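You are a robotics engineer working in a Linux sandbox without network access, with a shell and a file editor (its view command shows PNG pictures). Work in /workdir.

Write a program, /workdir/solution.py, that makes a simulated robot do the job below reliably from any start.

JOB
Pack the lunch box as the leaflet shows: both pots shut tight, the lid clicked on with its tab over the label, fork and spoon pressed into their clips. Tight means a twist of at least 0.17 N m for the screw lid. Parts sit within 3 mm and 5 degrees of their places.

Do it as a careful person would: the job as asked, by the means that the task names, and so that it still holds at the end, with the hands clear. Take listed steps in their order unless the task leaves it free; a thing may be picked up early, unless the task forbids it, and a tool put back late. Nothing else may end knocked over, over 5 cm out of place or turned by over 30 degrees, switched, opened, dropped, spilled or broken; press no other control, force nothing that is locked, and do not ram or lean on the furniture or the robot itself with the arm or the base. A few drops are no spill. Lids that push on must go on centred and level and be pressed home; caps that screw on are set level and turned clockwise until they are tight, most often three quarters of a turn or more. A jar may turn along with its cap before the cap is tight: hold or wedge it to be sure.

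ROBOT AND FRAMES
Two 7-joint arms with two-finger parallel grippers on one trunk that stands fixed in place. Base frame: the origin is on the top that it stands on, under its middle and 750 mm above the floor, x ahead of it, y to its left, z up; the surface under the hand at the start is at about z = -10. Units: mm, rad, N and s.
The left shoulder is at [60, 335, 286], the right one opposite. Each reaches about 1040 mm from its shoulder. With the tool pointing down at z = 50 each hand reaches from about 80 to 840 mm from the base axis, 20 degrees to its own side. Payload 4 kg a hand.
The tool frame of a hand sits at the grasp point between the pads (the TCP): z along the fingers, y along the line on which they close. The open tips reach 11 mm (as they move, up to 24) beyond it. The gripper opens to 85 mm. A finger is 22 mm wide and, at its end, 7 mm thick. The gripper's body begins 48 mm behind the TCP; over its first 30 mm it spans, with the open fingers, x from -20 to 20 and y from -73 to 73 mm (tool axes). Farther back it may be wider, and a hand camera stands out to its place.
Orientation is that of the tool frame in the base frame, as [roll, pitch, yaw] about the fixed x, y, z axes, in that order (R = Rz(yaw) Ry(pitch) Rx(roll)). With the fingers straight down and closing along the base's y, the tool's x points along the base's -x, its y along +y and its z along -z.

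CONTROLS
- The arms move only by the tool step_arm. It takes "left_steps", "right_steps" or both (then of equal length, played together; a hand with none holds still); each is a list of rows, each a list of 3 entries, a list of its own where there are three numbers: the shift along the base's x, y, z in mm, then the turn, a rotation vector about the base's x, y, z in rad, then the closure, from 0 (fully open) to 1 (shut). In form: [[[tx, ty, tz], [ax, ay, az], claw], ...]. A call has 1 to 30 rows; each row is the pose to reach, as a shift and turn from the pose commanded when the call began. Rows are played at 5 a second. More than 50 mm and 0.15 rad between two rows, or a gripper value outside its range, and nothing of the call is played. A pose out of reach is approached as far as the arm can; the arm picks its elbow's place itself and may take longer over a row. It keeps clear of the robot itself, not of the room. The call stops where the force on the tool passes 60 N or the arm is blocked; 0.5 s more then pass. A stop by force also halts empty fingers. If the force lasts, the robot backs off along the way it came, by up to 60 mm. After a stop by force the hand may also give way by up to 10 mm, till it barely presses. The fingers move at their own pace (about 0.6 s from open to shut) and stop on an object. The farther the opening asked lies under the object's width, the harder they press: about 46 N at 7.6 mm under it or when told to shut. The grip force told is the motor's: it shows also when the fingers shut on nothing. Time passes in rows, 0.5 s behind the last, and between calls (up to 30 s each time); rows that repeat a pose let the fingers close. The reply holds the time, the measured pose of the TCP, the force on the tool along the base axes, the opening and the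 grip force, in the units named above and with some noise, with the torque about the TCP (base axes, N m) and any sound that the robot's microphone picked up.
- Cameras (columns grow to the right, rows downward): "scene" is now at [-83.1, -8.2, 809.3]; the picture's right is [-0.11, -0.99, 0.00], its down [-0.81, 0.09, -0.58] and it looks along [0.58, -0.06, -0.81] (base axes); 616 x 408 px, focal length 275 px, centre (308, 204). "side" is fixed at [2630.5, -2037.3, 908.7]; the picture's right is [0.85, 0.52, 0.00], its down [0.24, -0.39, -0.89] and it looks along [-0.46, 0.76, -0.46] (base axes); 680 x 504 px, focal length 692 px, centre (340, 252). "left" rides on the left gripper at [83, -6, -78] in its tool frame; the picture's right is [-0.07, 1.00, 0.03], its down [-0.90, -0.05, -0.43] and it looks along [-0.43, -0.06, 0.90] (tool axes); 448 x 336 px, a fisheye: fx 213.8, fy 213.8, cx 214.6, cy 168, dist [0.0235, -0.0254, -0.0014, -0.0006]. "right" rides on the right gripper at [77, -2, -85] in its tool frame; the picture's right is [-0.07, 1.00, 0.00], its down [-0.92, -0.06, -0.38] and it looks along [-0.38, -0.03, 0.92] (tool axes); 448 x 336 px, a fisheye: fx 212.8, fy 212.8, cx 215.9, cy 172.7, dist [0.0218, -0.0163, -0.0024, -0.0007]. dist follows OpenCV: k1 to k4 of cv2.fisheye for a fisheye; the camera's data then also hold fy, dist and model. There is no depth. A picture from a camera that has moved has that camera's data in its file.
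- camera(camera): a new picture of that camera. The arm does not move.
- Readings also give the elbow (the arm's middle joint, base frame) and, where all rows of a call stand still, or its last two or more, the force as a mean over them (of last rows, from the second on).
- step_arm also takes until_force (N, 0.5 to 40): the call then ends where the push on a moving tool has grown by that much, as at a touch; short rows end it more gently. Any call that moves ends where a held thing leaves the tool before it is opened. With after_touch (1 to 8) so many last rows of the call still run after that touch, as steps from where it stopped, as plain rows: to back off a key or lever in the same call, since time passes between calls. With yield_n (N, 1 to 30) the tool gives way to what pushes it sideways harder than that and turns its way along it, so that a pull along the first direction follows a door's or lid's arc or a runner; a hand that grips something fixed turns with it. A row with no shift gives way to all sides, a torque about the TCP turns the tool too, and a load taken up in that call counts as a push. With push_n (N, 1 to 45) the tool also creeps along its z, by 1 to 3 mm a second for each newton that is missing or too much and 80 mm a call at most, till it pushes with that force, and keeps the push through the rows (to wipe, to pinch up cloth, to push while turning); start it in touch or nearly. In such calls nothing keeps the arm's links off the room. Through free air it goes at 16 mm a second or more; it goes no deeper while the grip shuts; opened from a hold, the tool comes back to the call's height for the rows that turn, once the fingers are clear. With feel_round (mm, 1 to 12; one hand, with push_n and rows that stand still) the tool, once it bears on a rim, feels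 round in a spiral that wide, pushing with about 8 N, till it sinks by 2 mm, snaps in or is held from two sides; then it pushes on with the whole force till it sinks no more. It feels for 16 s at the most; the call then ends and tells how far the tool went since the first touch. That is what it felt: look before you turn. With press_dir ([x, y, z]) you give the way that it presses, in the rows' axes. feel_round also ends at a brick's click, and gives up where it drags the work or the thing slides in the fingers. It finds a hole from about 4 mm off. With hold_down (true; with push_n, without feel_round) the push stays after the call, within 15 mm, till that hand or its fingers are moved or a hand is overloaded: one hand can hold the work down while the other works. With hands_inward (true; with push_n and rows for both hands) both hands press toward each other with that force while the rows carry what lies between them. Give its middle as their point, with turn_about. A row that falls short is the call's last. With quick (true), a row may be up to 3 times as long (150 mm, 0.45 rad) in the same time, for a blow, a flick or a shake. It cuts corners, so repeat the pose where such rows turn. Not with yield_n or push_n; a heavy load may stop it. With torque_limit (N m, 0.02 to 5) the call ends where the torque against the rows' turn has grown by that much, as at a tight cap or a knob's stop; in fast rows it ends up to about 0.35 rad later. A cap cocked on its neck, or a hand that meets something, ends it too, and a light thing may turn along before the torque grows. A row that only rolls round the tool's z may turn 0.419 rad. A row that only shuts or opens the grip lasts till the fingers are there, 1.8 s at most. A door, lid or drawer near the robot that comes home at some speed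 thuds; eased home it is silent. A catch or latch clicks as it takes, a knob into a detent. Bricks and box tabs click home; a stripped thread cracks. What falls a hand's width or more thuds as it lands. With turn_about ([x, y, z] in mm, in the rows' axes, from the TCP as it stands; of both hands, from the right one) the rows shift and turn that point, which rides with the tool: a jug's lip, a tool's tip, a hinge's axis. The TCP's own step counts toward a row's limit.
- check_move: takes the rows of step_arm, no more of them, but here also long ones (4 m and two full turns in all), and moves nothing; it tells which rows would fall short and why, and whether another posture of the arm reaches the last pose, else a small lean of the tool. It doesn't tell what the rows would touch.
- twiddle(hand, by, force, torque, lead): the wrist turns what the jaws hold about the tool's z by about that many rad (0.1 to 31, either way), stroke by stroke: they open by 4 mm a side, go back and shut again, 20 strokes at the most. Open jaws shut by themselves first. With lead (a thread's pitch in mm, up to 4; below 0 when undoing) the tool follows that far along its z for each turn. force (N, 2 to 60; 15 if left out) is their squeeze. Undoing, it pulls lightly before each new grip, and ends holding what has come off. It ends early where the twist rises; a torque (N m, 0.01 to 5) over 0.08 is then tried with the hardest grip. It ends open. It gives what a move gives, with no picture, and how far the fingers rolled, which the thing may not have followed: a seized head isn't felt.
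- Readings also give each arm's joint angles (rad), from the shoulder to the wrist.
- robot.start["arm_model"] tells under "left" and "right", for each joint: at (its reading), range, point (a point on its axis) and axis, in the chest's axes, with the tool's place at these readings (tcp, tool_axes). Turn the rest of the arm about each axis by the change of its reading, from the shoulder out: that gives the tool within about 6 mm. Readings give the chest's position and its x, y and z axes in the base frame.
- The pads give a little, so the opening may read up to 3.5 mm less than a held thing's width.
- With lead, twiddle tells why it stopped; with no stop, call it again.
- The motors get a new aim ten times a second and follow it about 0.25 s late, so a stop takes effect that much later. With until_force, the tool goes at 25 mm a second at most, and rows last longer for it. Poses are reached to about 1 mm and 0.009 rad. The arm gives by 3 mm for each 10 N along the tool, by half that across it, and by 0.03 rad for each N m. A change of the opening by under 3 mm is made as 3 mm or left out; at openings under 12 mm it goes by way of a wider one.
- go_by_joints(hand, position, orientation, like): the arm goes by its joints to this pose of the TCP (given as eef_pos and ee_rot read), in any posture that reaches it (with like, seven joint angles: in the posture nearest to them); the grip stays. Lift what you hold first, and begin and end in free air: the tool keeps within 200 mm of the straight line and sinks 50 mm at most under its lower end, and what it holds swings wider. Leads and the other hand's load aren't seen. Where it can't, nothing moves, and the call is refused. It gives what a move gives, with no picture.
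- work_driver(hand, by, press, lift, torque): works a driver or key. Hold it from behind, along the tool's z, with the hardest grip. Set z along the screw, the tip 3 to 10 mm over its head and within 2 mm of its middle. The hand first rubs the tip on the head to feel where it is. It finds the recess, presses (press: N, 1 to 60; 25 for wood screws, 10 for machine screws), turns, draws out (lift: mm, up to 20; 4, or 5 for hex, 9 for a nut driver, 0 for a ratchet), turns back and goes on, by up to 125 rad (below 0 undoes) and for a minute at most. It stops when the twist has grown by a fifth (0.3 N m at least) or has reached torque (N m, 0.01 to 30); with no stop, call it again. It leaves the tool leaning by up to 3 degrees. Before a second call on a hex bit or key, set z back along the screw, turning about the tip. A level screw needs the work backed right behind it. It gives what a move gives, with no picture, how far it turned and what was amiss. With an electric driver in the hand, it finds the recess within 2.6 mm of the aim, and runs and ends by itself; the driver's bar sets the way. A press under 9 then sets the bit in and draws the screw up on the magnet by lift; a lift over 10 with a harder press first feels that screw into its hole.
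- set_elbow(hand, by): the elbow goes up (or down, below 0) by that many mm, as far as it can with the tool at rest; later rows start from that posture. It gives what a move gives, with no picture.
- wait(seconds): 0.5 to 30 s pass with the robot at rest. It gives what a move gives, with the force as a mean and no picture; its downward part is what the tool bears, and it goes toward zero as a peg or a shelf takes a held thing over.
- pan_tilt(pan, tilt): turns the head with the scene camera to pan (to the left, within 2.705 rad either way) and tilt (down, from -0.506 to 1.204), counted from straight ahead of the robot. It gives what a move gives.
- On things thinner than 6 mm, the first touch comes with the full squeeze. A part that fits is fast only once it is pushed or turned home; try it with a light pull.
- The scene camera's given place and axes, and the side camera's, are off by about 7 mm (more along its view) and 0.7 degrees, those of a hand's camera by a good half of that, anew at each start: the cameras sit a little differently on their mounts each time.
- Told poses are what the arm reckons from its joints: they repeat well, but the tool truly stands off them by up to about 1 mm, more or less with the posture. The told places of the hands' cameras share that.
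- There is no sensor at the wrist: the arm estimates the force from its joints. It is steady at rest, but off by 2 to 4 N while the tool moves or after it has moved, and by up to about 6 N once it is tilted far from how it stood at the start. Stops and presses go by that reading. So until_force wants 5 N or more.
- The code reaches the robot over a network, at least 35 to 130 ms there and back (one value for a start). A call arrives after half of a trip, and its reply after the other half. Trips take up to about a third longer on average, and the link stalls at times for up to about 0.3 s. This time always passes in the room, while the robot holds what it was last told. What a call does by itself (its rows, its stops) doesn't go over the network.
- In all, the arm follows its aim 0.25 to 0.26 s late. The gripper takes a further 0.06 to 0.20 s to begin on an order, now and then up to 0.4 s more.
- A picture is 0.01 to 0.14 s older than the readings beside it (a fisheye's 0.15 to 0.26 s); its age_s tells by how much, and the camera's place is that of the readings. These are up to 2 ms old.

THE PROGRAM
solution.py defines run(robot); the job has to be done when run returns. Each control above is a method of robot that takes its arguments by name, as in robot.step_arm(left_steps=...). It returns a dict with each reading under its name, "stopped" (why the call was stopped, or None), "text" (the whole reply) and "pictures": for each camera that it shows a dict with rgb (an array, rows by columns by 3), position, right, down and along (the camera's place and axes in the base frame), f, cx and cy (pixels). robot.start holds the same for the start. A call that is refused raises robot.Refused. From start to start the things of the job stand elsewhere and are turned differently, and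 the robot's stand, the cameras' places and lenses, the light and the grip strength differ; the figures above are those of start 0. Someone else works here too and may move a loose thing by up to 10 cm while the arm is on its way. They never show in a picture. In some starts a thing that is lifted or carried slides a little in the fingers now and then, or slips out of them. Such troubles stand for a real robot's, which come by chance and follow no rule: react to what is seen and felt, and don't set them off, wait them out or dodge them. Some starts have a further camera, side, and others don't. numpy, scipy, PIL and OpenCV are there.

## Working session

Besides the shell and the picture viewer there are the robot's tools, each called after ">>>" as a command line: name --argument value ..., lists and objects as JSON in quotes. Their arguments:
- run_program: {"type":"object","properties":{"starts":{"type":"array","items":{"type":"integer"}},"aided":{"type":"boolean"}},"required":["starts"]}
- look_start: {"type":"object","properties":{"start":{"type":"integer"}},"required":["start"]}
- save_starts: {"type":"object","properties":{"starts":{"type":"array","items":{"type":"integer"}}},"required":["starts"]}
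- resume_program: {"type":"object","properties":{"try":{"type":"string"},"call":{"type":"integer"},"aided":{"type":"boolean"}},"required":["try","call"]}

Start 0 reads:
time: 0.0
left_eef_pos: [443.2, 125.0, 289.2]
left_ee_rot: [-3.141, 0.002, 3.141]
left_ft_force: [0.0, 0.0, 0.0]
left_wrist_torque: [0.0, 0.0, 0.0]
left_finger_gap: 85.1
left_finger_force: 0.0
left_joint angles: [0.044, 0.391, -0.649, 1.515, 0.241, 1.316, 2.424]
left_elbow: [216.8, 329.8, 676.0]
right_eef_pos: [415.6, -198.2, 353.6]
right_ee_rot: [3.142, 0.004, 3.14]
right_ft_force: [0.0, 0.0, 0.0]
right_wrist_torque: [0.0, 0.0, 0.0]
right_finger_gap: 85.1
right_finger_force: 0.1
right_joint angles: [-0.494, 0.349, -1.185, 1.51, 0.325, 1.497, 2.445]
right_elbow: [177.1, -404.0, 683.2]
chest position: [0.0, 0.0, 285.9]
chest axes: [[1.0, 0.0, 0.0], [0.0, 1.0, 0.0], [0.0, 0.0, 1.0]]
head pan, tilt: [-0.106, 0.951]
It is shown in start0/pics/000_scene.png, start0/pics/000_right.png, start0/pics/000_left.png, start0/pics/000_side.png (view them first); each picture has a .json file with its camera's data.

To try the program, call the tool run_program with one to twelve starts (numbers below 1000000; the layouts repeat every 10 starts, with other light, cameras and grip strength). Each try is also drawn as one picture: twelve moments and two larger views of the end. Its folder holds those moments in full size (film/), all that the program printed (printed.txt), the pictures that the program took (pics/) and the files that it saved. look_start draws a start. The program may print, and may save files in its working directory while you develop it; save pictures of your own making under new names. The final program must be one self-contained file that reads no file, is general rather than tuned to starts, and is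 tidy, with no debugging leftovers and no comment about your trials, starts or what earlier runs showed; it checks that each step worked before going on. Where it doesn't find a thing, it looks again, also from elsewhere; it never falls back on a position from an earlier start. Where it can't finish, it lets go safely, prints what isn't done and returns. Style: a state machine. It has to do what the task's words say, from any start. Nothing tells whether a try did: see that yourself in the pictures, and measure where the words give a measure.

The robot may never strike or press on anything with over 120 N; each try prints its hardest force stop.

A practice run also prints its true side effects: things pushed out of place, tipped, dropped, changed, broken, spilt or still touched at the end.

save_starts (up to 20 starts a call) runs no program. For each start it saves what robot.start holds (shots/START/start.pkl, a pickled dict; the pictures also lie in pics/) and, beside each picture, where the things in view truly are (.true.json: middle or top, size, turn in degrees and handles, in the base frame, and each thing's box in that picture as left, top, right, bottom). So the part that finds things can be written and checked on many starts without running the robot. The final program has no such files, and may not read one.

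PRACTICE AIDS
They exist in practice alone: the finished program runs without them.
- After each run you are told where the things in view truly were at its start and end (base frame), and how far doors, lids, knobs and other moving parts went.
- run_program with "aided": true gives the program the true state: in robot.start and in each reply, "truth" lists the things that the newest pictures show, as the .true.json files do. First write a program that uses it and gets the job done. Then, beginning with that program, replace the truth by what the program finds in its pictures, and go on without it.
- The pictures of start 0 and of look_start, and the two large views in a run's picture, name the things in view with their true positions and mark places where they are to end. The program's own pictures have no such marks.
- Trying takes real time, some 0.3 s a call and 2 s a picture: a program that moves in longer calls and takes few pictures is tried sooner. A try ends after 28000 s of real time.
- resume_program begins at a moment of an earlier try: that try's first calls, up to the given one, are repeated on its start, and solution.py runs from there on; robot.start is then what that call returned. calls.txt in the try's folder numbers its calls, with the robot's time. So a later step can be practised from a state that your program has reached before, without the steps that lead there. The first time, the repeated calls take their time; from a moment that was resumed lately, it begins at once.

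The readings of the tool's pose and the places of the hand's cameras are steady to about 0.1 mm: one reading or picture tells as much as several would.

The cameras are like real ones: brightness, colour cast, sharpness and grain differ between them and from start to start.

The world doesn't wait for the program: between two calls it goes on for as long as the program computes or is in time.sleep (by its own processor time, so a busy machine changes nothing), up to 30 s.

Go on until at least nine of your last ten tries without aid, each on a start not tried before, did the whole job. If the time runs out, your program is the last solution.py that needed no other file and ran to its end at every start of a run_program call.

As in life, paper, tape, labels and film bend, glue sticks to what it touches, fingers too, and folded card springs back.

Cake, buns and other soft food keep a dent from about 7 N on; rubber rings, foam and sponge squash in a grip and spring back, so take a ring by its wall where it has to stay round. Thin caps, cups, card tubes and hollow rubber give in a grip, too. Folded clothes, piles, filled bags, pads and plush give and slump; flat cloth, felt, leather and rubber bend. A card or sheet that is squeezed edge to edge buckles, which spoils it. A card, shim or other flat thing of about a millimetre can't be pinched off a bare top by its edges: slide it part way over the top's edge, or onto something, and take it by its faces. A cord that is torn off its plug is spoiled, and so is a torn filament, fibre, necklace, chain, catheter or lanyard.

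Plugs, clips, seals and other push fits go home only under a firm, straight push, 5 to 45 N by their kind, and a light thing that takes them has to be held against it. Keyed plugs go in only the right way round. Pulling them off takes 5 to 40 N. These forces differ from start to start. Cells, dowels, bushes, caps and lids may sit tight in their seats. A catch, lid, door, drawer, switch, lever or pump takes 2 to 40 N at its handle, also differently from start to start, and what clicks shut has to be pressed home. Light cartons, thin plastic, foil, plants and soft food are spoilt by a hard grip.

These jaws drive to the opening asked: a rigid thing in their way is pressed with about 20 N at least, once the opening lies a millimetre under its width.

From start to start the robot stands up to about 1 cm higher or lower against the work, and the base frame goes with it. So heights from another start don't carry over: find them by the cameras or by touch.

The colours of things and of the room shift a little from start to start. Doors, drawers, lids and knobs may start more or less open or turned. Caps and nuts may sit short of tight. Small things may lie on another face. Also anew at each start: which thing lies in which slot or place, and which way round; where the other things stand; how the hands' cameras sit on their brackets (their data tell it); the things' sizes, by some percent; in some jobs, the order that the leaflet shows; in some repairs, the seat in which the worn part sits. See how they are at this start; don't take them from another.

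```bash
cd /workdir; ls -laR . | head -50; cat start0/pics/*.json; nproc; free -g; python3 -c "import cv2, scipy, numpy; print(cv2.__version__, scipy.__version__, numpy.__version__)"
```

```text
.:
total 16
drwxr-xr-x  4 agent agent 4096 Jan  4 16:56 .
drwxr-xr-x 22 root  root  4096 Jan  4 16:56 ..
drwxr-xr-x  2 agent agent 4096 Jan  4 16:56 pics
drwxr-xr-x  3 agent agent 4096 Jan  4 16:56 start0

./pics:
total 8
drwxr-xr-x 2 agent agent 4096 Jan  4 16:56 .
drwxr-xr-x 4 agent agent 4096 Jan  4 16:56 ..

./start0:
total 12
drwxr-xr-x 3 agent agent 4096 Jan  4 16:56 .
drwxr-xr-x 4 agent agent 4096 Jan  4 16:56 ..
drwxr-xr-x 2 agent agent 4096 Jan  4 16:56 pics

./start0/pics:
total 1420
drwxr-xr-x 2 agent agent   4096 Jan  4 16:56 .
drwxr-xr-x 3 agent agent   4096 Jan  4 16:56 ..
-rw-r--r-- 1 agent agent    275 Jan  1  1970 000_left.json
-rw-r--r-- 1 agent agent 238695 Jan  1  1970 000_left.png
-rw-r--r-- 1 agent agent    275 Jan  1  1970 000_right.json
-rw-r--r-- 1 agent agent 218580 Jan  1  1970 000_right.png
-rw-r--r-- 1 agent agent    193 Jan  1  1970 000_scene.json
-rw-r--r-- 1 agent agent 380704 Jan  1  1970 000_scene.png
-rw-r--r-- 1 agent agent    197 Jan  1  1970 000_side.json
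-rw-r--r-- 1 agent agent 582803 Jan  1  1970 000_side.png
{"position": [359.9, 119.3, 366.6], "right": [0.0745, 0.9966, -0.0336], "down": [0.8974, -0.0522, 0.4381], "along": [0.4349, -0.0628, -0.8983], "f": 213.8, "cx": 214.6, "cy": 168.0, "fy": 213.8, "dist": [0.0235, -0.0254, -0.0014, -0.0006], "model": "fisheye", "age_s": 0.219}{"position": [338.6, -199.5, 439.6], "right": [0.0719, 0.9974, -0.0037], "down": [0.9194, -0.0649, 0.388], "along": [0.3868, -0.0313, -0.9216], "f": 212.8, "cx": 215.9, "cy": 172.7, "fy": 212.8, "dist": [0.0218, -0.0163, -0.0024, -0.0007], "model": "fisheye", "age_s": 0.202}{"position": [-83.1, -8.2, 809.3], "right": [-0.107, -0.9943, 0.0], "down": [-0.8097, 0.0871, -0.5803], "along": [0.577, -0.0621, -0.8144], "f": 274.7, "cx": 308.0, "cy": 204.0, "age_s": 0.027}{"position": [2630.5, -2037.3, 908.7], "right": [0.8534, 0.5213, 0.0], "down": [0.2396, -0.3923, -0.8881], "along": [-0.4629, 0.7579, -0.4596], "f": 692.4, "cx": 340.0, "cy": 252.0, "age_s": 0.021}2
               total        used        free      shared  buff/cache   available
Mem:               3           0           3           0           0           3
Swap:              0           0           0
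4.12.0 1.16.1 2.3.5
```

View /workdir/start0/pics/000_scene.png

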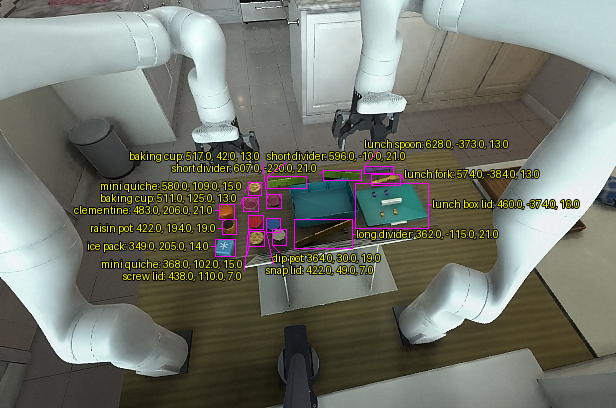

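View /workdir/start0/pics/000_right.png

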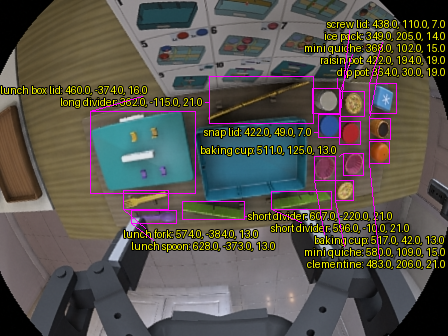

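View /workdir/start0/pics/000_left.png

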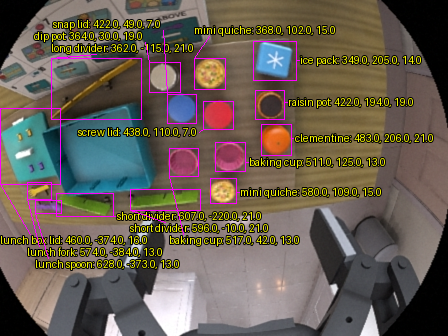

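View /workdir/start0/pics/000_side.png

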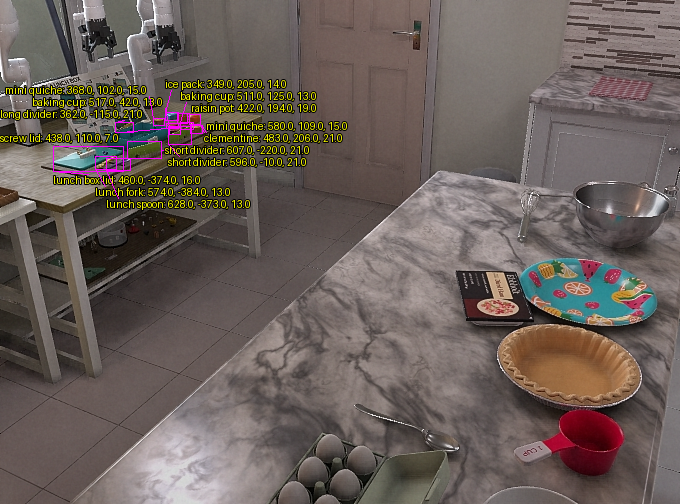

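>>> save_starts --starts '[0,1,2,3,4,5,6,7,8,9,10,11,12,13,14,15,16,17,18,19]'

```text
shots/0: start.pkl, pics/000_scene.true.json, pics/000_right.true.json, pics/000_left.true.json, pics/000_side.true.json
shots/1: start.pkl, pics/000_scene.true.json, pics/000_right.true.json, pics/000_left.true.json, pics/000_side.true.json
shots/2: start.pkl, pics/000_scene.true.json, pics/000_right.true.json, pics/000_left.true.json, pics/000_side.true.json
shots/3: start.pkl, pics/000_scene.true.json, pics/000_right.true.json, pics/000_left.true.json, pics/000_side.true.json
shots/4: start.pkl, pics/000_scene.true.json, pics/000_right.true.json, pics/000_left.true.json, pics/000_side.true.json
shots/5: start.pkl, pics/000_scene.true.json, pics/000_right.true.json, pics/000_left.true.json, pics/000_side.true.json
shots/6: start.pkl, pics/000_scene.true.json, pics/000_right.true.json, pics/000_left.true.json, pics/000_side.true.json
shots/7: start.pkl, pics/000_scene.true.json, pics/000_right.true.json, pics/000_left.true.json, pics/000_side.true.json
shots/8: start.pkl, pics/000_scene.true.json, pics/000_right.true.json, pics/000_left.true.json, pics/000_side.true.json
shots/9: start.pkl, pics/000_scene.true.json, pics/000_right.true.json, pics/000_left.true.json, pics/000_side.true.json
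shots/10: start.pkl, pics/000_scene.true.json, pics/000_right.true.json, pics/000_left.true.json, pics/000_side.true.json
shots/11: start.pkl, pics/000_scene.true.json, pics/000_right.true.json, pics/000_left.true.json, pics/000_side.true.json
shots/12: start.pkl, pics/000_scene.true.json, pics/000_right.true.json, pics/000_left.true.json, pics/000_side.true.json
shots/13: start.pkl, pics/000_scene.true.json, pics/000_right.true.json, pics/000_left.true.json, pics/000_side.true.json
shots/14: start.pkl, pics/000_scene.true.json, pics/000_right.true.json, pics/000_left.true.json, pics/000_side.true.json
shots/15: start.pkl, pics/000_scene.true.json, pics/000_right.true.json, pics/000_left.true.json, pics/000_side.true.json
shots/16: start.pkl, pics/000_scene.true.json, pics/000_right.true.json, pics/000_left.true.json, pics/000_side.true.json
shots/17: start.pkl, pics/000_scene.true.json, pics/000_right.true.json, pics/000_left.true.json, pics/000_side.true.json
shots/18: start.pkl, pics/000_scene.true.json, pics/000_right.true.json, pics/000_left.true.json, pics/000_side.true.json
shots/19: start.pkl, pics/000_scene.true.json, pics/000_right.true.json, pics/000_left.true.json, pics/000_side.true.json
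```

```bash
cd /workdir; ls shots/0 shots/0/pics; cat shots/0/pics/000_scene.true.json; echo; python3 -c "
import pickle
s=pickle.load(open('shots/0/start.pkl','rb'))
for k,v in s.items():
    if k=='pictures':
        for c,p in v.items(): print(c,{a:(b if a!='rgb' else b.shape) for a,b in p.items()})
    else: print(k,v)
"
```

```text
shots/0:
pics
start.pkl

shots/0/pics:
000_left.json
000_left.png
000_left.true.json
000_right.json
000_right.png
000_right.true.json
000_scene.json
000_scene.png
000_scene.true.json
000_side.json
000_side.png
000_side.true.json
{"time_s": 0.0, "things": [{"name": "long divider", "centre": [362.0, -115.0, 21.0], "size": [209.0, 3.0, 38.0], "yaw": -71.0, "tilt": 0, "foot_top_z": [2.0, 40.0], "box": [294, 219, 352, 248]}, {"name": "short divider", "centre": [607.0, -220.0, 21.0], "size": [143.0, 3.0, 38.0], "yaw": 76.0, "tilt": 0, "foot_top_z": [2.0, 40.0], "box": [323, 170, 361, 180]}, {"name": "short divider", "centre": [596.0, -10.0, 21.0], "size": [143.0, 3.0, 38.0], "yaw": -85.0, "tilt": 0, "foot_top_z": [2.0, 40.0], "box": [267, 176, 306, 188]}, {"name": "dip pot", "centre": [364.0, 30.0, 19.0], "size": [45.0, 45.0, 35.0], "yaw": 94.0, "tilt": 0, "foot_top_z": [2.0, 37.0], "box": [272, 229, 286, 245]}, {"name": "raisin pot", "centre": [422.0, 194.0, 19.0], "size": [45.0, 45.0, 35.0], "yaw": -100.0, "tilt": 0, "foot_top_z": [2.0, 37.0], "box": [222, 219, 236, 234]}, {"name": "baking cup", "centre": [517.0, 42.0, 13.0], "size": [53.0, 53.0, 21.0], "yaw": 94.0, "tilt": 0, "foot_top_z": [2.0, 24.0], "box": [266, 194, 281, 208]}, {"name": "mini quiche", "centre": [580.0, 109.0, 15.0], "size": [48.0, 48.0, 26.0], "yaw": -102.0, "tilt": 0, "foot_top_z": [2.0, 27.0], "box": [248, 182, 261, 195]}, {"name": "baking cup", "centre": [511.0, 125.0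, 13.0], "size": [53.0, 53.0, 21.0], "yaw": 94.0, "tilt": 0, "foot_top_z": [2.0, 24.0], "box": [243, 197, 258, 211]}, {"name": "mini quiche", "centre": [368.0, 102.0, 15.0], "size": [48.0, 48.0, 26.0], "yaw": -149.0, "tilt": 0, "foot_top_z": [2.0, 27.0], "box": [249, 231, 264, 246]}, {"name": "clementine", "centre": [483.0, 206.0, 21.0], "size": [49.0, 49.0, 39.0], "yaw": 29.0, "tilt": 0, "foot_top_z": [2.0, 41.0], "box": [219, 204, 234, 219]}, {"name": "ice pack", "centre": [349.0, 205.0, 14.0], "size": [51.0, 51.0, 25.0], "yaw": -12.0, "tilt": 0, "foot_top_z": [2.0, 26.0], "box": [215, 239, 235, 256]}, {"name": "snap lid", "centre": [422.0, 49.0, 7.0], "size": [48.0, 48.0, 11.0], "yaw": -153.0, "tilt": 0, "foot_top_z": [2.0, 13.0], "box": [266, 218, 280, 232]}, {"name": "screw lid", "centre": [438.0, 110.0, 7.0], "size": [48.0, 48.0, 11.0], "yaw": 60.0, "tilt": 0, "foot_top_z": [2.0, 13.0], "box": [248, 215, 263, 229]}, {"name": "lunch box lid", "centre": [460.0, -374.0, 16.0], "size": [223.0, 164.0, 28.0], "yaw": -86.0, "tilt": 0, "foot_top_z": [2.0, 30.0], "box": [355, 183, 428, 228]}, {"name": "lunch fork", "centre": [574.0, -384.0, 13.0], "size": [120.0, 21.0, 8.0], "yaw": -76.0, "tilt": 2, "foot_top_z": [6.0, 19.0], "box": [371, 174, 400, 185]}, {"name": "lunch spoon", "centre": [628.0, -373.0, 13.0], "size": [119.0, 28.0, 8.0], "yaw": 94.0, "tilt": 0, "foot_top_z": [9.0, 17.0], "box": [364, 166, 393, 173]}]}
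stopped None
text time: 0.0
left_eef_pos: [443.2, 125.0, 289.2]
left_ee_rot: [-3.141, 0.002, 3.141]
left_ft_force: [0.0, 0.0, 0.0]
left_wrist_torque: [0.0, 0.0, 0.0]
left_finger_gap: 85.1
left_finger_force: 0.0
left_joint angles: [0.044, 0.391, -0.649, 1.515, 0.241, 1.316, 2.424]
left_elbow: [216.8, 329.8, 676.0]
right_eef_pos: [415.6, -198.2, 353.6]
right_ee_rot: [3.142, 0.004, 3.14]
right_ft_force: [0.0, 0.0, 0.0]
right_wrist_torque: [0.0, 0.0, 0.0]
right_finger_gap: 85.1
right_finger_force: 0.1
right_joint angles: [-0.494, 0.349, -1.185, 1.51, 0.325, 1.497, 2.445]
right_elbow: [177.1, -404.0, 683.2]
chest position: [0.0, 0.0, 285.9]
chest axes: [[1.0, 0.0, 0.0], [0.0, 1.0, 0.0], [0.0, 0.0, 1.0]]
head pan, tilt: [-0.106, 0.951]
time 0.0
left_eef_pos [443.2, 125.0, 289.2]
left_ee_rot [-3.141, 0.002, 3.141]
left_ft_force [0.0, 0.0, 0.0]
left_wrist_torque [0.0, 0.0, 0.0]
left_finger_gap 85.1
left_finger_force 0.0
left_joint angles [0.044, 0.391, -0.649, 1.515, 0.241, 1.316, 2.424]
left_elbow [216.8, 329.8, 676.0]
right_eef_pos [415.6, -198.2, 353.6]
right_ee_rot [3.142, 0.004, 3.14]
right_ft_force [0.0, 0.0, 0.0]
right_wrist_torque [0.0, 0.0, 0.0]
right_finger_gap 85.1
right_finger_force 0.1
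right_joint angles [-0.494, 0.349, -1.185, 1.51, 0.325, 1.497, 2.445]
right_elbow [177.1, -404.0, 683.2]
chest position [0.0, 0.0, 285.9]
chest axes [[1.0, 0.0, 0.0], [0.0, 1.0, 0.0], [0.0, 0.0, 1.0]]
head pan, tilt [-0.106, 0.951]
scene {'position': array([-83.1,  -8.2, 809.3]), 'right': array([-0.107 , -0.9943,  0.    ]), 'down': array([-0.8097,  0.0871, -0.5803]), 'along': array([ 0.577 , -0.0621, -0.8144]), 'f': 274.7, 'cx': 308.0, 'cy': 204.0, 'age_s': 0.027, 'rgb': (408, 616, 3)}
right {'position': array([ 338.6, -199.5,  439.6]), 'right': array([ 0.0719,  0.9974, -0.0037]), 'down': array([ 0.9194, -0.0649,  0.388 ]), 'along': array([ 0.3868, -0.0313, -0.9216]), 'f': 212.8, 'cx': 215.9, 'cy': 172.7, 'fy': 212.8, 'dist': array([ 0.0218, -0.0163, -0.0024, -0.0007]), 'model': 'fisheye', 'age_s': 0.202, 'rgb': (336, 448, 3)}
left {'position': array([359.9, 119.3, 366.6]), 'right': array([ 0.0745,  0.9966, -0.0336]), 'down': array([ 0.8974, -0.0522,  0.4381]), 'along': array([ 0.4349, -0.0628, -0.8983]), 'f': 213.8, 'cx': 214.6, 'cy': 168.0, 'fy': 213.8, 'dist': array([ 0.0235, -0.0254, -0.0014, -0.0006]), 'model': 'fisheye', 'age_s': 0.219, 'rgb': (336, 448, 3)}
side {'position': array([ 2630.5, -2037.3,   908.7]), 'right': array([0.8534, 0.5213, 0.    ]), 'down': array([ 0.2396, -0.3923, -0.8881]), 'along': array([-0.4629,  0.7579, -0.4596]), 'f': 692.4, 'cx': 340.0, 'cy': 252.0, 'age_s': 0.021, 'rgb': (504, 680, 3)}
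arm_model {'left': {'at': [0.04328, 0.39113, -0.64856, 1.51425, 0.24086, 1.3158, 2.42513], 'range': [[-3.05433, 3.05433], [-2.19911, 2.19911], [-3.05433, 3.05433], [0.03491, 2.53073], [-3.05433, 3.05433], [-2.04204, 2.04204], [-3.05433, 3.05433]], 'point': [[60.0, 330.0, -128.3], [60.2, 335.4, 0.0], [140.6, 338.3, 194.5], [217.0, 329.9, 390.5], [365.4, 192.5, 339.6], [442.7, 125.1, 313.0], [442.8, 124.9, 145.6]], 'axis': [[0.0, 0.0, -1.0], [0.0433, 0.9991, 0.0], [0.3809, -0.0165, 0.9245], [0.5924, 0.772, -0.2303], [0.7303, -0.6353, -0.2511], [0.6564, 0.7544, 0.0007], [0.0013, -0.0003, -1.0]], 'slides': [False, False, False, False, False, False, False], 'tcp': [443.0, 124.9, 3.5], 'tool_axes': [[-1.0, -0.0004, -0.0013], [-0.0004, 1.0, -0.0003], [0.0013, -0.0003, -1.0]]}, 'right': {'at': [-0.49375, 0.34889, -1.1856, 1.50919, 0.32533, 1.49749, 2.4459], 'range': [[-3.05433, 3.05433], [-2.19911, 2.19911], [-3.05433, 3.05433], [0.03491, 2.53073], [-3.05433, 3.05433], [-2.04204, 2.04204], [-3.05433, 3.05433]], 'point': [[60.0, -330.0, -128.3], [57.5, -334.7, 0.0], [117.8, -374.4, 197.7], [177.3, -403.8, 397.5], [333.5, -266.2, 384.8], [414.7, -198.5, 377.3], [415.1, -198.4, 209.9]], 'axis': [[0.0, 0.0, 1.0], [0.474, 0.8805, 0.0], [-0.301, 0.1621, -0.9397], [-0.5888, 0.7436, 0.3168], [-0.7673, -0.6375, 0.0704], [-0.6392, 0.7691, -0.0021], [-0.0035, -0.0002, 1.0]], 'slides': [False, False, False, False, False, False, False], 'tcp': [415.6, -198.3, 67.8], 'tool_axes': [[-1.0, 0.0023, -0.0035], [0.0023, 1.0, 0.0002], [0.0035, 0.0002, -1.0]]}}
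```

```bash
cd /workdir; mkdir -p tmp; python3 -c "
import pickle,json,numpy as np
from PIL import Image
for k in range(2):
    ims=[]
    for i in range(k*5,k*5+5):
        s=pickle.load(open(f'shots/{i}/start.pkl','rb'))
        p=s['pictures']
        ims.append(np.hstack([p['scene']['rgb'][36:372],p['right']['rgb'],p['left']['rgb']]))
    Image.fromarray(np.vstack(ims)).save(f'tmp/ov{k}.png')
for i in range(20):
    s=pickle.load(open(f'shots/{i}/start.pkl','rb'))
    print('---',i,s['left_eef_pos'],s['right_eef_pos'],s['left_ee_rot'],s['right_ee_rot'],s['head pan, tilt'])
    T={}
    for c in ['scene','left','right','side']:
        try:
            for t in json.load(open(f'shots/{i}/pics/000_{c}.true.json'))['things']:
                T[(t['name'],tuple(t['centre']))]=t
        except Exception as e: print(e)
    if i in (0,1,2,3,10,11):
      for k,t in T.items(): print(t['name'],t['centre'],t['size'],t['yaw'],t['tilt'],t['foot_top_z'], {a:b for a,b in t.items() if a not in ('name','centre','size','yaw','tilt','foot_top_z','box')})
"
```

```text
--- 0 [443.2, 125.0, 289.2] [415.6, -198.2, 353.6] [-3.141, 0.002, 3.141] [3.142, 0.004, 3.14] [-0.106, 0.951]
long divider [362.0, -115.0, 21.0] [209.0, 3.0, 38.0] -71.0 0 [2.0, 40.0] {}
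short divider [607.0, -220.0, 21.0] [143.0, 3.0, 38.0] 76.0 0 [2.0, 40.0] {}
short divider [596.0, -10.0, 21.0] [143.0, 3.0, 38.0] -85.0 0 [2.0, 40.0] {}
dip pot [364.0, 30.0, 19.0] [45.0, 45.0, 35.0] 94.0 0 [2.0, 37.0] {}
raisin pot [422.0, 194.0, 19.0] [45.0, 45.0, 35.0] -100.0 0 [2.0, 37.0] {}
baking cup [517.0, 42.0, 13.0] [53.0, 53.0, 21.0] 94.0 0 [2.0, 24.0] {}
mini quiche [580.0, 109.0, 15.0] [48.0, 48.0, 26.0] -102.0 0 [2.0, 27.0] {}
baking cup [511.0, 125.0, 13.0] [53.0, 53.0, 21.0] 94.0 0 [2.0, 24.0] {}
mini quiche [368.0, 102.0, 15.0] [48.0, 48.0, 26.0] -149.0 0 [2.0, 27.0] {}
clementine [483.0, 206.0, 21.0] [49.0, 49.0, 39.0] 29.0 0 [2.0, 41.0] {}
ice pack [349.0, 205.0, 14.0] [51.0, 51.0, 25.0] -12.0 0 [2.0, 26.0] {}
snap lid [422.0, 49.0, 7.0] [48.0, 48.0, 11.0] -153.0 0 [2.0, 13.0] {}
screw lid [438.0, 110.0, 7.0] [48.0, 48.0, 11.0] 60.0 0 [2.0, 13.0] {}
lunch box lid [460.0, -374.0, 16.0] [223.0, 164.0, 28.0] -86.0 0 [2.0, 30.0] {}
lunch fork [574.0, -384.0, 13.0] [120.0, 21.0, 8.0] -76.0 2 [6.0, 19.0] {}
lunch spoon [628.0, -373.0, 13.0] [119.0, 28.0, 8.0] 94.0 0 [9.0, 17.0] {}
--- 1 [427.3, 170.1, 318.8] [485.0, -245.0, 275.2] [3.141, 0.002, -3.141] [3.139, 0.0, -3.141] [-0.384, 1.031]
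long divider [314.0, -135.0, 26.0] [212.0, 3.0, 38.0] -54.0 0 [7.0, 45.0] {}
short divider [583.0, -63.0, 26.0] [145.0, 3.0, 38.0] -68.0 0 [7.0, 45.0] {}
short divider [479.0, 80.0, 26.0] [145.0, 3.0, 38.0] -54.0 0 [7.0, 45.0] {}
dip pot [161.0, 144.0, 25.0] [45.0, 45.0, 36.0] 31.0 0 [7.0, 42.0] {}
raisin pot [184.0, 85.0, 25.0] [45.0, 45.0, 36.0] 28.0 0 [7.0, 42.0] {}
baking cup [370.0, 102.0, 18.0] [54.0, 54.0, 21.0] 126.0 0 [6.0, 29.0] {}
mini quiche [227.0, 186.0, 20.0] [48.0, 48.0, 26.0] 112.0 0 [7.0, 33.0] {}
baking cup [320.0, 171.0, 18.0] [54.0, 54.0, 21.0] 126.0 0 [6.0, 29.0] {}
mini quiche [270.0, 228.0, 20.0] [48.0, 48.0, 26.0] 17.0 0 [7.0, 33.0] {}
clementine [245.0, -6.0, 26.0] [50.0, 50.0, 39.0] 142.0 0 [7.0, 46.0] {}
ice pack [393.0, 197.0, 19.0] [52.0, 52.0, 25.0] 163.0 0 [7.0, 32.0] {}
snap lid [246.0, 125.0, 13.0] [49.0, 49.0, 12.0] -72.0 0 [7.0, 18.0] {}
screw lid [292.0, 52.0, 13.0] [49.0, 49.0, 12.0] 145.0 0 [7.0, 18.0] {}
lunch box lid [546.0, -304.0, 21.0] [226.0, 167.0, 29.0] -69.0 0 [7.0, 36.0] {}
lunch fork [640.0, -204.0, 18.0] [122.0, 21.0, 8.0] 122.0 0 [14.0, 22.0] {}
lunch spoon [687.0, -196.0, 18.0] [121.0, 29.0, 8.0] 126.0 0 [14.0, 22.0] {}
--- 2 [401.8, 223.9, 317.5] [360.7, -109.9, 352.6] [3.14, -0.002, -3.14] [-3.142, 0.002, 3.142] [-0.449, 0.908]
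long divider [341.0, -109.0, 22.0] [212.0, 3.0, 38.0] -71.0 0 [3.0, 41.0] {}
short divider [592.0, -179.0, 22.0] [145.0, 3.0, 38.0] 114.0 0 [3.0, 41.0] {}
short divider [578.0, -9.0, 22.0] [145.0, 3.0, 38.0] 118.0 0 [3.0, 41.0] {}
dip pot [311.0, 111.0, 21.0] [45.0, 45.0, 35.0] -128.0 0 [3.0, 39.0] {}
raisin pot [321.0, 51.0, 21.0] [45.0, 45.0, 35.0] -65.0 0 [3.0, 39.0] {}
baking cup [496.0, 61.0, 14.0] [54.0, 54.0, 21.0] 95.0 0 [3.0, 25.0] {}
mini quiche [566.0, 134.0, 16.0] [48.0, 48.0, 26.0] 3.0 0 [3.0, 29.0] {}
baking cup [488.0, 145.0, 14.0] [54.0, 54.0, 21.0] 95.0 0 [3.0, 25.0] {}
mini quiche [302.0, 204.0, 16.0] [48.0, 48.0, 26.0] -97.0 0 [3.0, 29.0] {}
clementine [458.0, 246.0, 23.0] [50.0, 50.0, 39.0] -159.0 0 [3.0, 42.0] {}
ice pack [392.0, 232.0, 16.0] [52.0, 52.0, 25.0] -60.0 0 [3.0, 28.0] {}
snap lid [401.0, 39.0, 9.0] [49.0, 49.0, 12.0] 89.0 0 [3.0, 15.0] {}
screw lid [399.0, 124.0, 9.0] [49.0, 49.0, 12.0] 136.0 0 [3.0, 15.0] {}
lunch box lid [450.0, -381.0, 18.0] [226.0, 166.0, 29.0] -94.0 0 [3.0, 32.0] {}
lunch fork [569.0, -360.0, 14.0] [122.0, 21.0, 8.0] -85.0 2 [8.0, 20.0] {}
lunch spoon [609.0, -347.0, 15.0] [121.0, 29.0, 8.0] 84.0 0 [11.0, 18.0] {}
--- 3 [529.4, 336.5, 267.0] [440.8, -131.4, 281.1] [-3.141, 0.001, 3.142] [-3.141, 0.0, -3.141] [-0.089, 0.956]
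long divider [348.0, -66.0, 23.0] [220.0, 3.0, 40.0] -87.0 0 [3.0, 42.0] {}
short divider [604.0, -157.0, 23.0] [150.0, 3.0, 40.0] 109.0 0 [3.0, 42.0] {}
short divider [592.0, 25.0, 23.0] [150.0, 3.0, 40.0] 117.0 0 [3.0, 42.0] {}
dip pot [433.0, 273.0, 21.0] [47.0, 47.0, 37.0] 133.0 0 [3.0, 39.0] {}
raisin pot [517.0, 298.0, 21.0] [47.0, 47.0, 37.0] 26.0 0 [3.0, 39.0] {}
baking cup [512.0, 119.0, 14.0] [56.0, 56.0, 22.0] 93.0 0 [2.0, 25.0] {}
mini quiche [360.0, 193.0, 16.0] [50.0, 50.0, 27.0] -42.0 0 [3.0, 30.0] {}
baking cup [508.0, 206.0, 14.0] [56.0, 56.0, 22.0] 93.0 0 [2.0, 25.0] {}
mini quiche [351.0, 127.0, 16.0] [50.0, 50.0, 27.0] 63.0 0 [3.0, 30.0] {}
clementine [349.0, 278.0, 23.0] [52.0, 52.0, 41.0] 179.0 0 [3.0, 43.0] {}
ice pack [586.0, 210.0, 16.0] [54.0, 54.0, 26.0] 54.0 0 [3.0, 29.0] {}
snap lid [444.0, 188.0, 9.0] [51.0, 51.0, 12.0] -160.0 0 [3.0, 15.0] {}
screw lid [414.0, 100.0, 9.0] [51.0, 51.0, 12.0] -90.0 0 [3.0, 15.0] {}
lunch box lid [436.0, -345.0, 18.0] [235.0, 173.0, 30.0] -91.0 0 [3.0, 33.0] {}
lunch fork [552.0, -339.0, 14.0] [127.0, 22.0, 8.0] -95.0 2 [8.0, 20.0] {}
lunch spoon [614.0, -332.0, 15.0] [125.0, 30.0, 8.0] 84.0 6 [8.0, 21.0] {}
--- 4 [425.4, 172.4, 327.8] [416.6, -195.0, 357.3] [-3.141, -0.002, -3.141] [3.14, 0.002, 3.141] [-0.192, 0.986]
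--- 5 [372.7, 269.7, 330.7] [375.2, -30.1, 299.4] [-3.14, 0.002, -3.14] [-3.141, 0.0, 3.141] [-0.23, 0.984]
--- 6 [421.7, 181.4, 353.1] [440.1, -134.6, 313.7] [-3.142, -0.001, 3.14] [3.141, 0.002, 3.14] [-0.019, 1.035]
--- 7 [382.0, 256.5, 350.6] [445.7, -114.0, 307.2] [-3.141, 0.002, -3.14] [-3.141, 0.002, -3.141] [-0.014, 0.972]
--- 8 [400.6, 225.5, 309.6] [450.8, -91.1, 303.4] [3.141, 0.0, 3.141] [-3.142, 0.0, -3.141] [0.166, 1.127]
--- 9 [471.3, 270.8, 278.5] [447.2, -107.6, 288.4] [3.14, 0.002, 3.141] [3.141, 0.0, -3.141] [-0.024, 1.021]
--- 10 [440.9, 130.1, 328.2] [466.4, -279.5, 277.8] [3.14, 0.0, -3.14] [-3.141, 0.001, 3.14] [-0.166, 0.829]
long divider [362.0, -115.0, 21.0] [209.0, 3.0, 38.0] -71.0 0 [2.0, 40.0] {}
short divider [607.0, -219.0, 21.0] [143.0, 3.0, 38.0] 76.0 0 [2.0, 40.0] {}
short divider [596.0, -10.0, 21.0] [143.0, 3.0, 38.0] -85.0 0 [2.0, 40.0] {}
dip pot [364.0, 30.0, 19.0] [45.0, 45.0, 35.0] 94.0 0 [2.0, 37.0] {}
raisin pot [422.0, 194.0, 19.0] [45.0, 45.0, 35.0] -100.0 0 [2.0, 37.0] {}
baking cup [517.0, 42.0, 13.0] [53.0, 53.0, 21.0] 94.0 0 [2.0, 24.0] {}
mini quiche [580.0, 109.0, 15.0] [48.0, 48.0, 26.0] -102.0 0 [2.0, 27.0] {}
baking cup [511.0, 125.0, 13.0] [53.0, 53.0, 21.0] 94.0 0 [2.0, 24.0] {}
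mini quiche [368.0, 103.0, 15.0] [48.0, 48.0, 26.0] -149.0 0 [2.0, 27.0] {}
clementine [483.0, 206.0, 21.0] [49.0, 49.0, 39.0] 29.0 0 [2.0, 41.0] {}
ice pack [349.0, 205.0, 14.0] [51.0, 51.0, 25.0] -12.0 0 [2.0, 26.0] {}
snap lid [422.0, 49.0, 7.0] [48.0, 48.0, 11.0] -153.0 0 [2.0, 13.0] {}
screw lid [438.0, 110.0, 7.0] [48.0, 48.0, 11.0] 60.0 0 [2.0, 13.0] {}
lunch box lid [460.0, -374.0, 16.0] [223.0, 164.0, 28.0] -86.0 0 [2.0, 30.0] {}
lunch fork [574.0, -383.0, 13.0] [120.0, 21.0, 8.0] -76.0 2 [6.0, 19.0] {}
lunch spoon [628.0, -373.0, 13.0] [119.0, 28.0, 8.0] 94.0 0 [9.0, 17.0] {}
--- 11 [436.6, 143.6, 335.6] [487.9, -239.1, 252.6] [3.142, 0.0, -3.14] [3.141, 0.0, -3.14] [-0.11, 1.033]
long divider [314.0, -135.0, 26.0] [212.0, 3.0, 38.0] -54.0 0 [7.0, 45.0] {}
short divider [583.0, -63.0, 26.0] [145.0, 3.0, 38.0] -68.0 0 [7.0, 45.0] {}
short divider [479.0, 80.0, 26.0] [145.0, 3.0, 38.0] -54.0 0 [7.0, 45.0] {}
dip pot [161.0, 144.0, 25.0] [45.0, 45.0, 36.0] 31.0 0 [7.0, 42.0] {}
raisin pot [184.0, 85.0, 25.0] [45.0, 45.0, 36.0] 28.0 0 [7.0, 42.0] {}
baking cup [370.0, 102.0, 18.0] [54.0, 54.0, 21.0] 126.0 0 [6.0, 29.0] {}
mini quiche [227.0, 186.0, 20.0] [48.0, 48.0, 26.0] 112.0 0 [7.0, 33.0] {}
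baking cup [320.0, 171.0, 18.0] [54.0, 54.0, 21.0] 126.0 0 [6.0, 29.0] {}
mini quiche [270.0, 228.0, 20.0] [48.0, 48.0, 26.0] 17.0 0 [7.0, 33.0] {}
clementine [245.0, -6.0, 26.0] [50.0, 50.0, 39.0] 142.0 0 [7.0, 46.0] {}
ice pack [393.0, 197.0, 19.0] [52.0, 52.0, 25.0] 163.0 0 [7.0, 32.0] {}
snap lid [246.0, 125.0, 13.0] [49.0, 49.0, 12.0] -72.0 0 [7.0, 18.0] {}
screw lid [292.0, 52.0, 13.0] [49.0, 49.0, 12.0] 145.0 0 [7.0, 18.0] {}
lunch box lid [546.0, -304.0, 21.0] [226.0, 167.0, 29.0] -69.0 0 [7.0, 36.0] {}
lunch fork [640.0, -204.0, 18.0] [122.0, 21.0, 8.0] 122.0 0 [14.0, 22.0] {}
lunch spoon [687.0, -196.0, 18.0] [121.0, 29.0, 8.0] 126.0 0 [14.0, 22.0] {}
--- 12 [479.4, 255.6, 268.8] [435.0, -148.6, 333.5] [3.142, 0.0, 3.142] [3.142, 0.0, -3.142] [-0.166, 1.018]
--- 13 [454.7, 299.5, 343.4] [447.0, -107.7, 303.7] [-3.141, 0.002, -3.138] [-3.142, 0.0, -3.14] [-0.349, 1.11]
--- 14 [410.2, 207.9, 337.0] [504.4, -202.3, 285.6] [3.14, 0.004, 3.141] [-3.142, 0.0, -3.14] [-0.304, 0.937]
--- 15 [476.4, 329.1, 300.3] [457.4, -49.5, 266.9] [-3.141, 0.0, -3.141] [3.141, 0.0, -3.142] [-0.024, 1.176]
--- 16 [435.6, 147.1, 306.1] [506.8, -195.7, 255.3] [3.141, 0.0, 3.14] [3.142, 0.001, -3.14] [-0.26, 1.129]
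--- 17 [437.7, 321.7, 270.1] [438.6, -139.3, 333.8] [3.14, 0.0, 3.141] [-3.141, 0.0, 3.14] [-0.155, 1.009]
--- 18 [435.4, 326.0, 335.3] [372.8, -53.5, 328.6] [3.138, 0.004, 3.14] [3.141, 0.002, 3.142] [0.086, 0.974]
--- 19 [455.7, 295.5, 319.7] [429.5, -164.5, 297.0] [3.142, 0.0, -3.141] [-3.141, 0.0, 3.142] [-0.093, 0.866]
```

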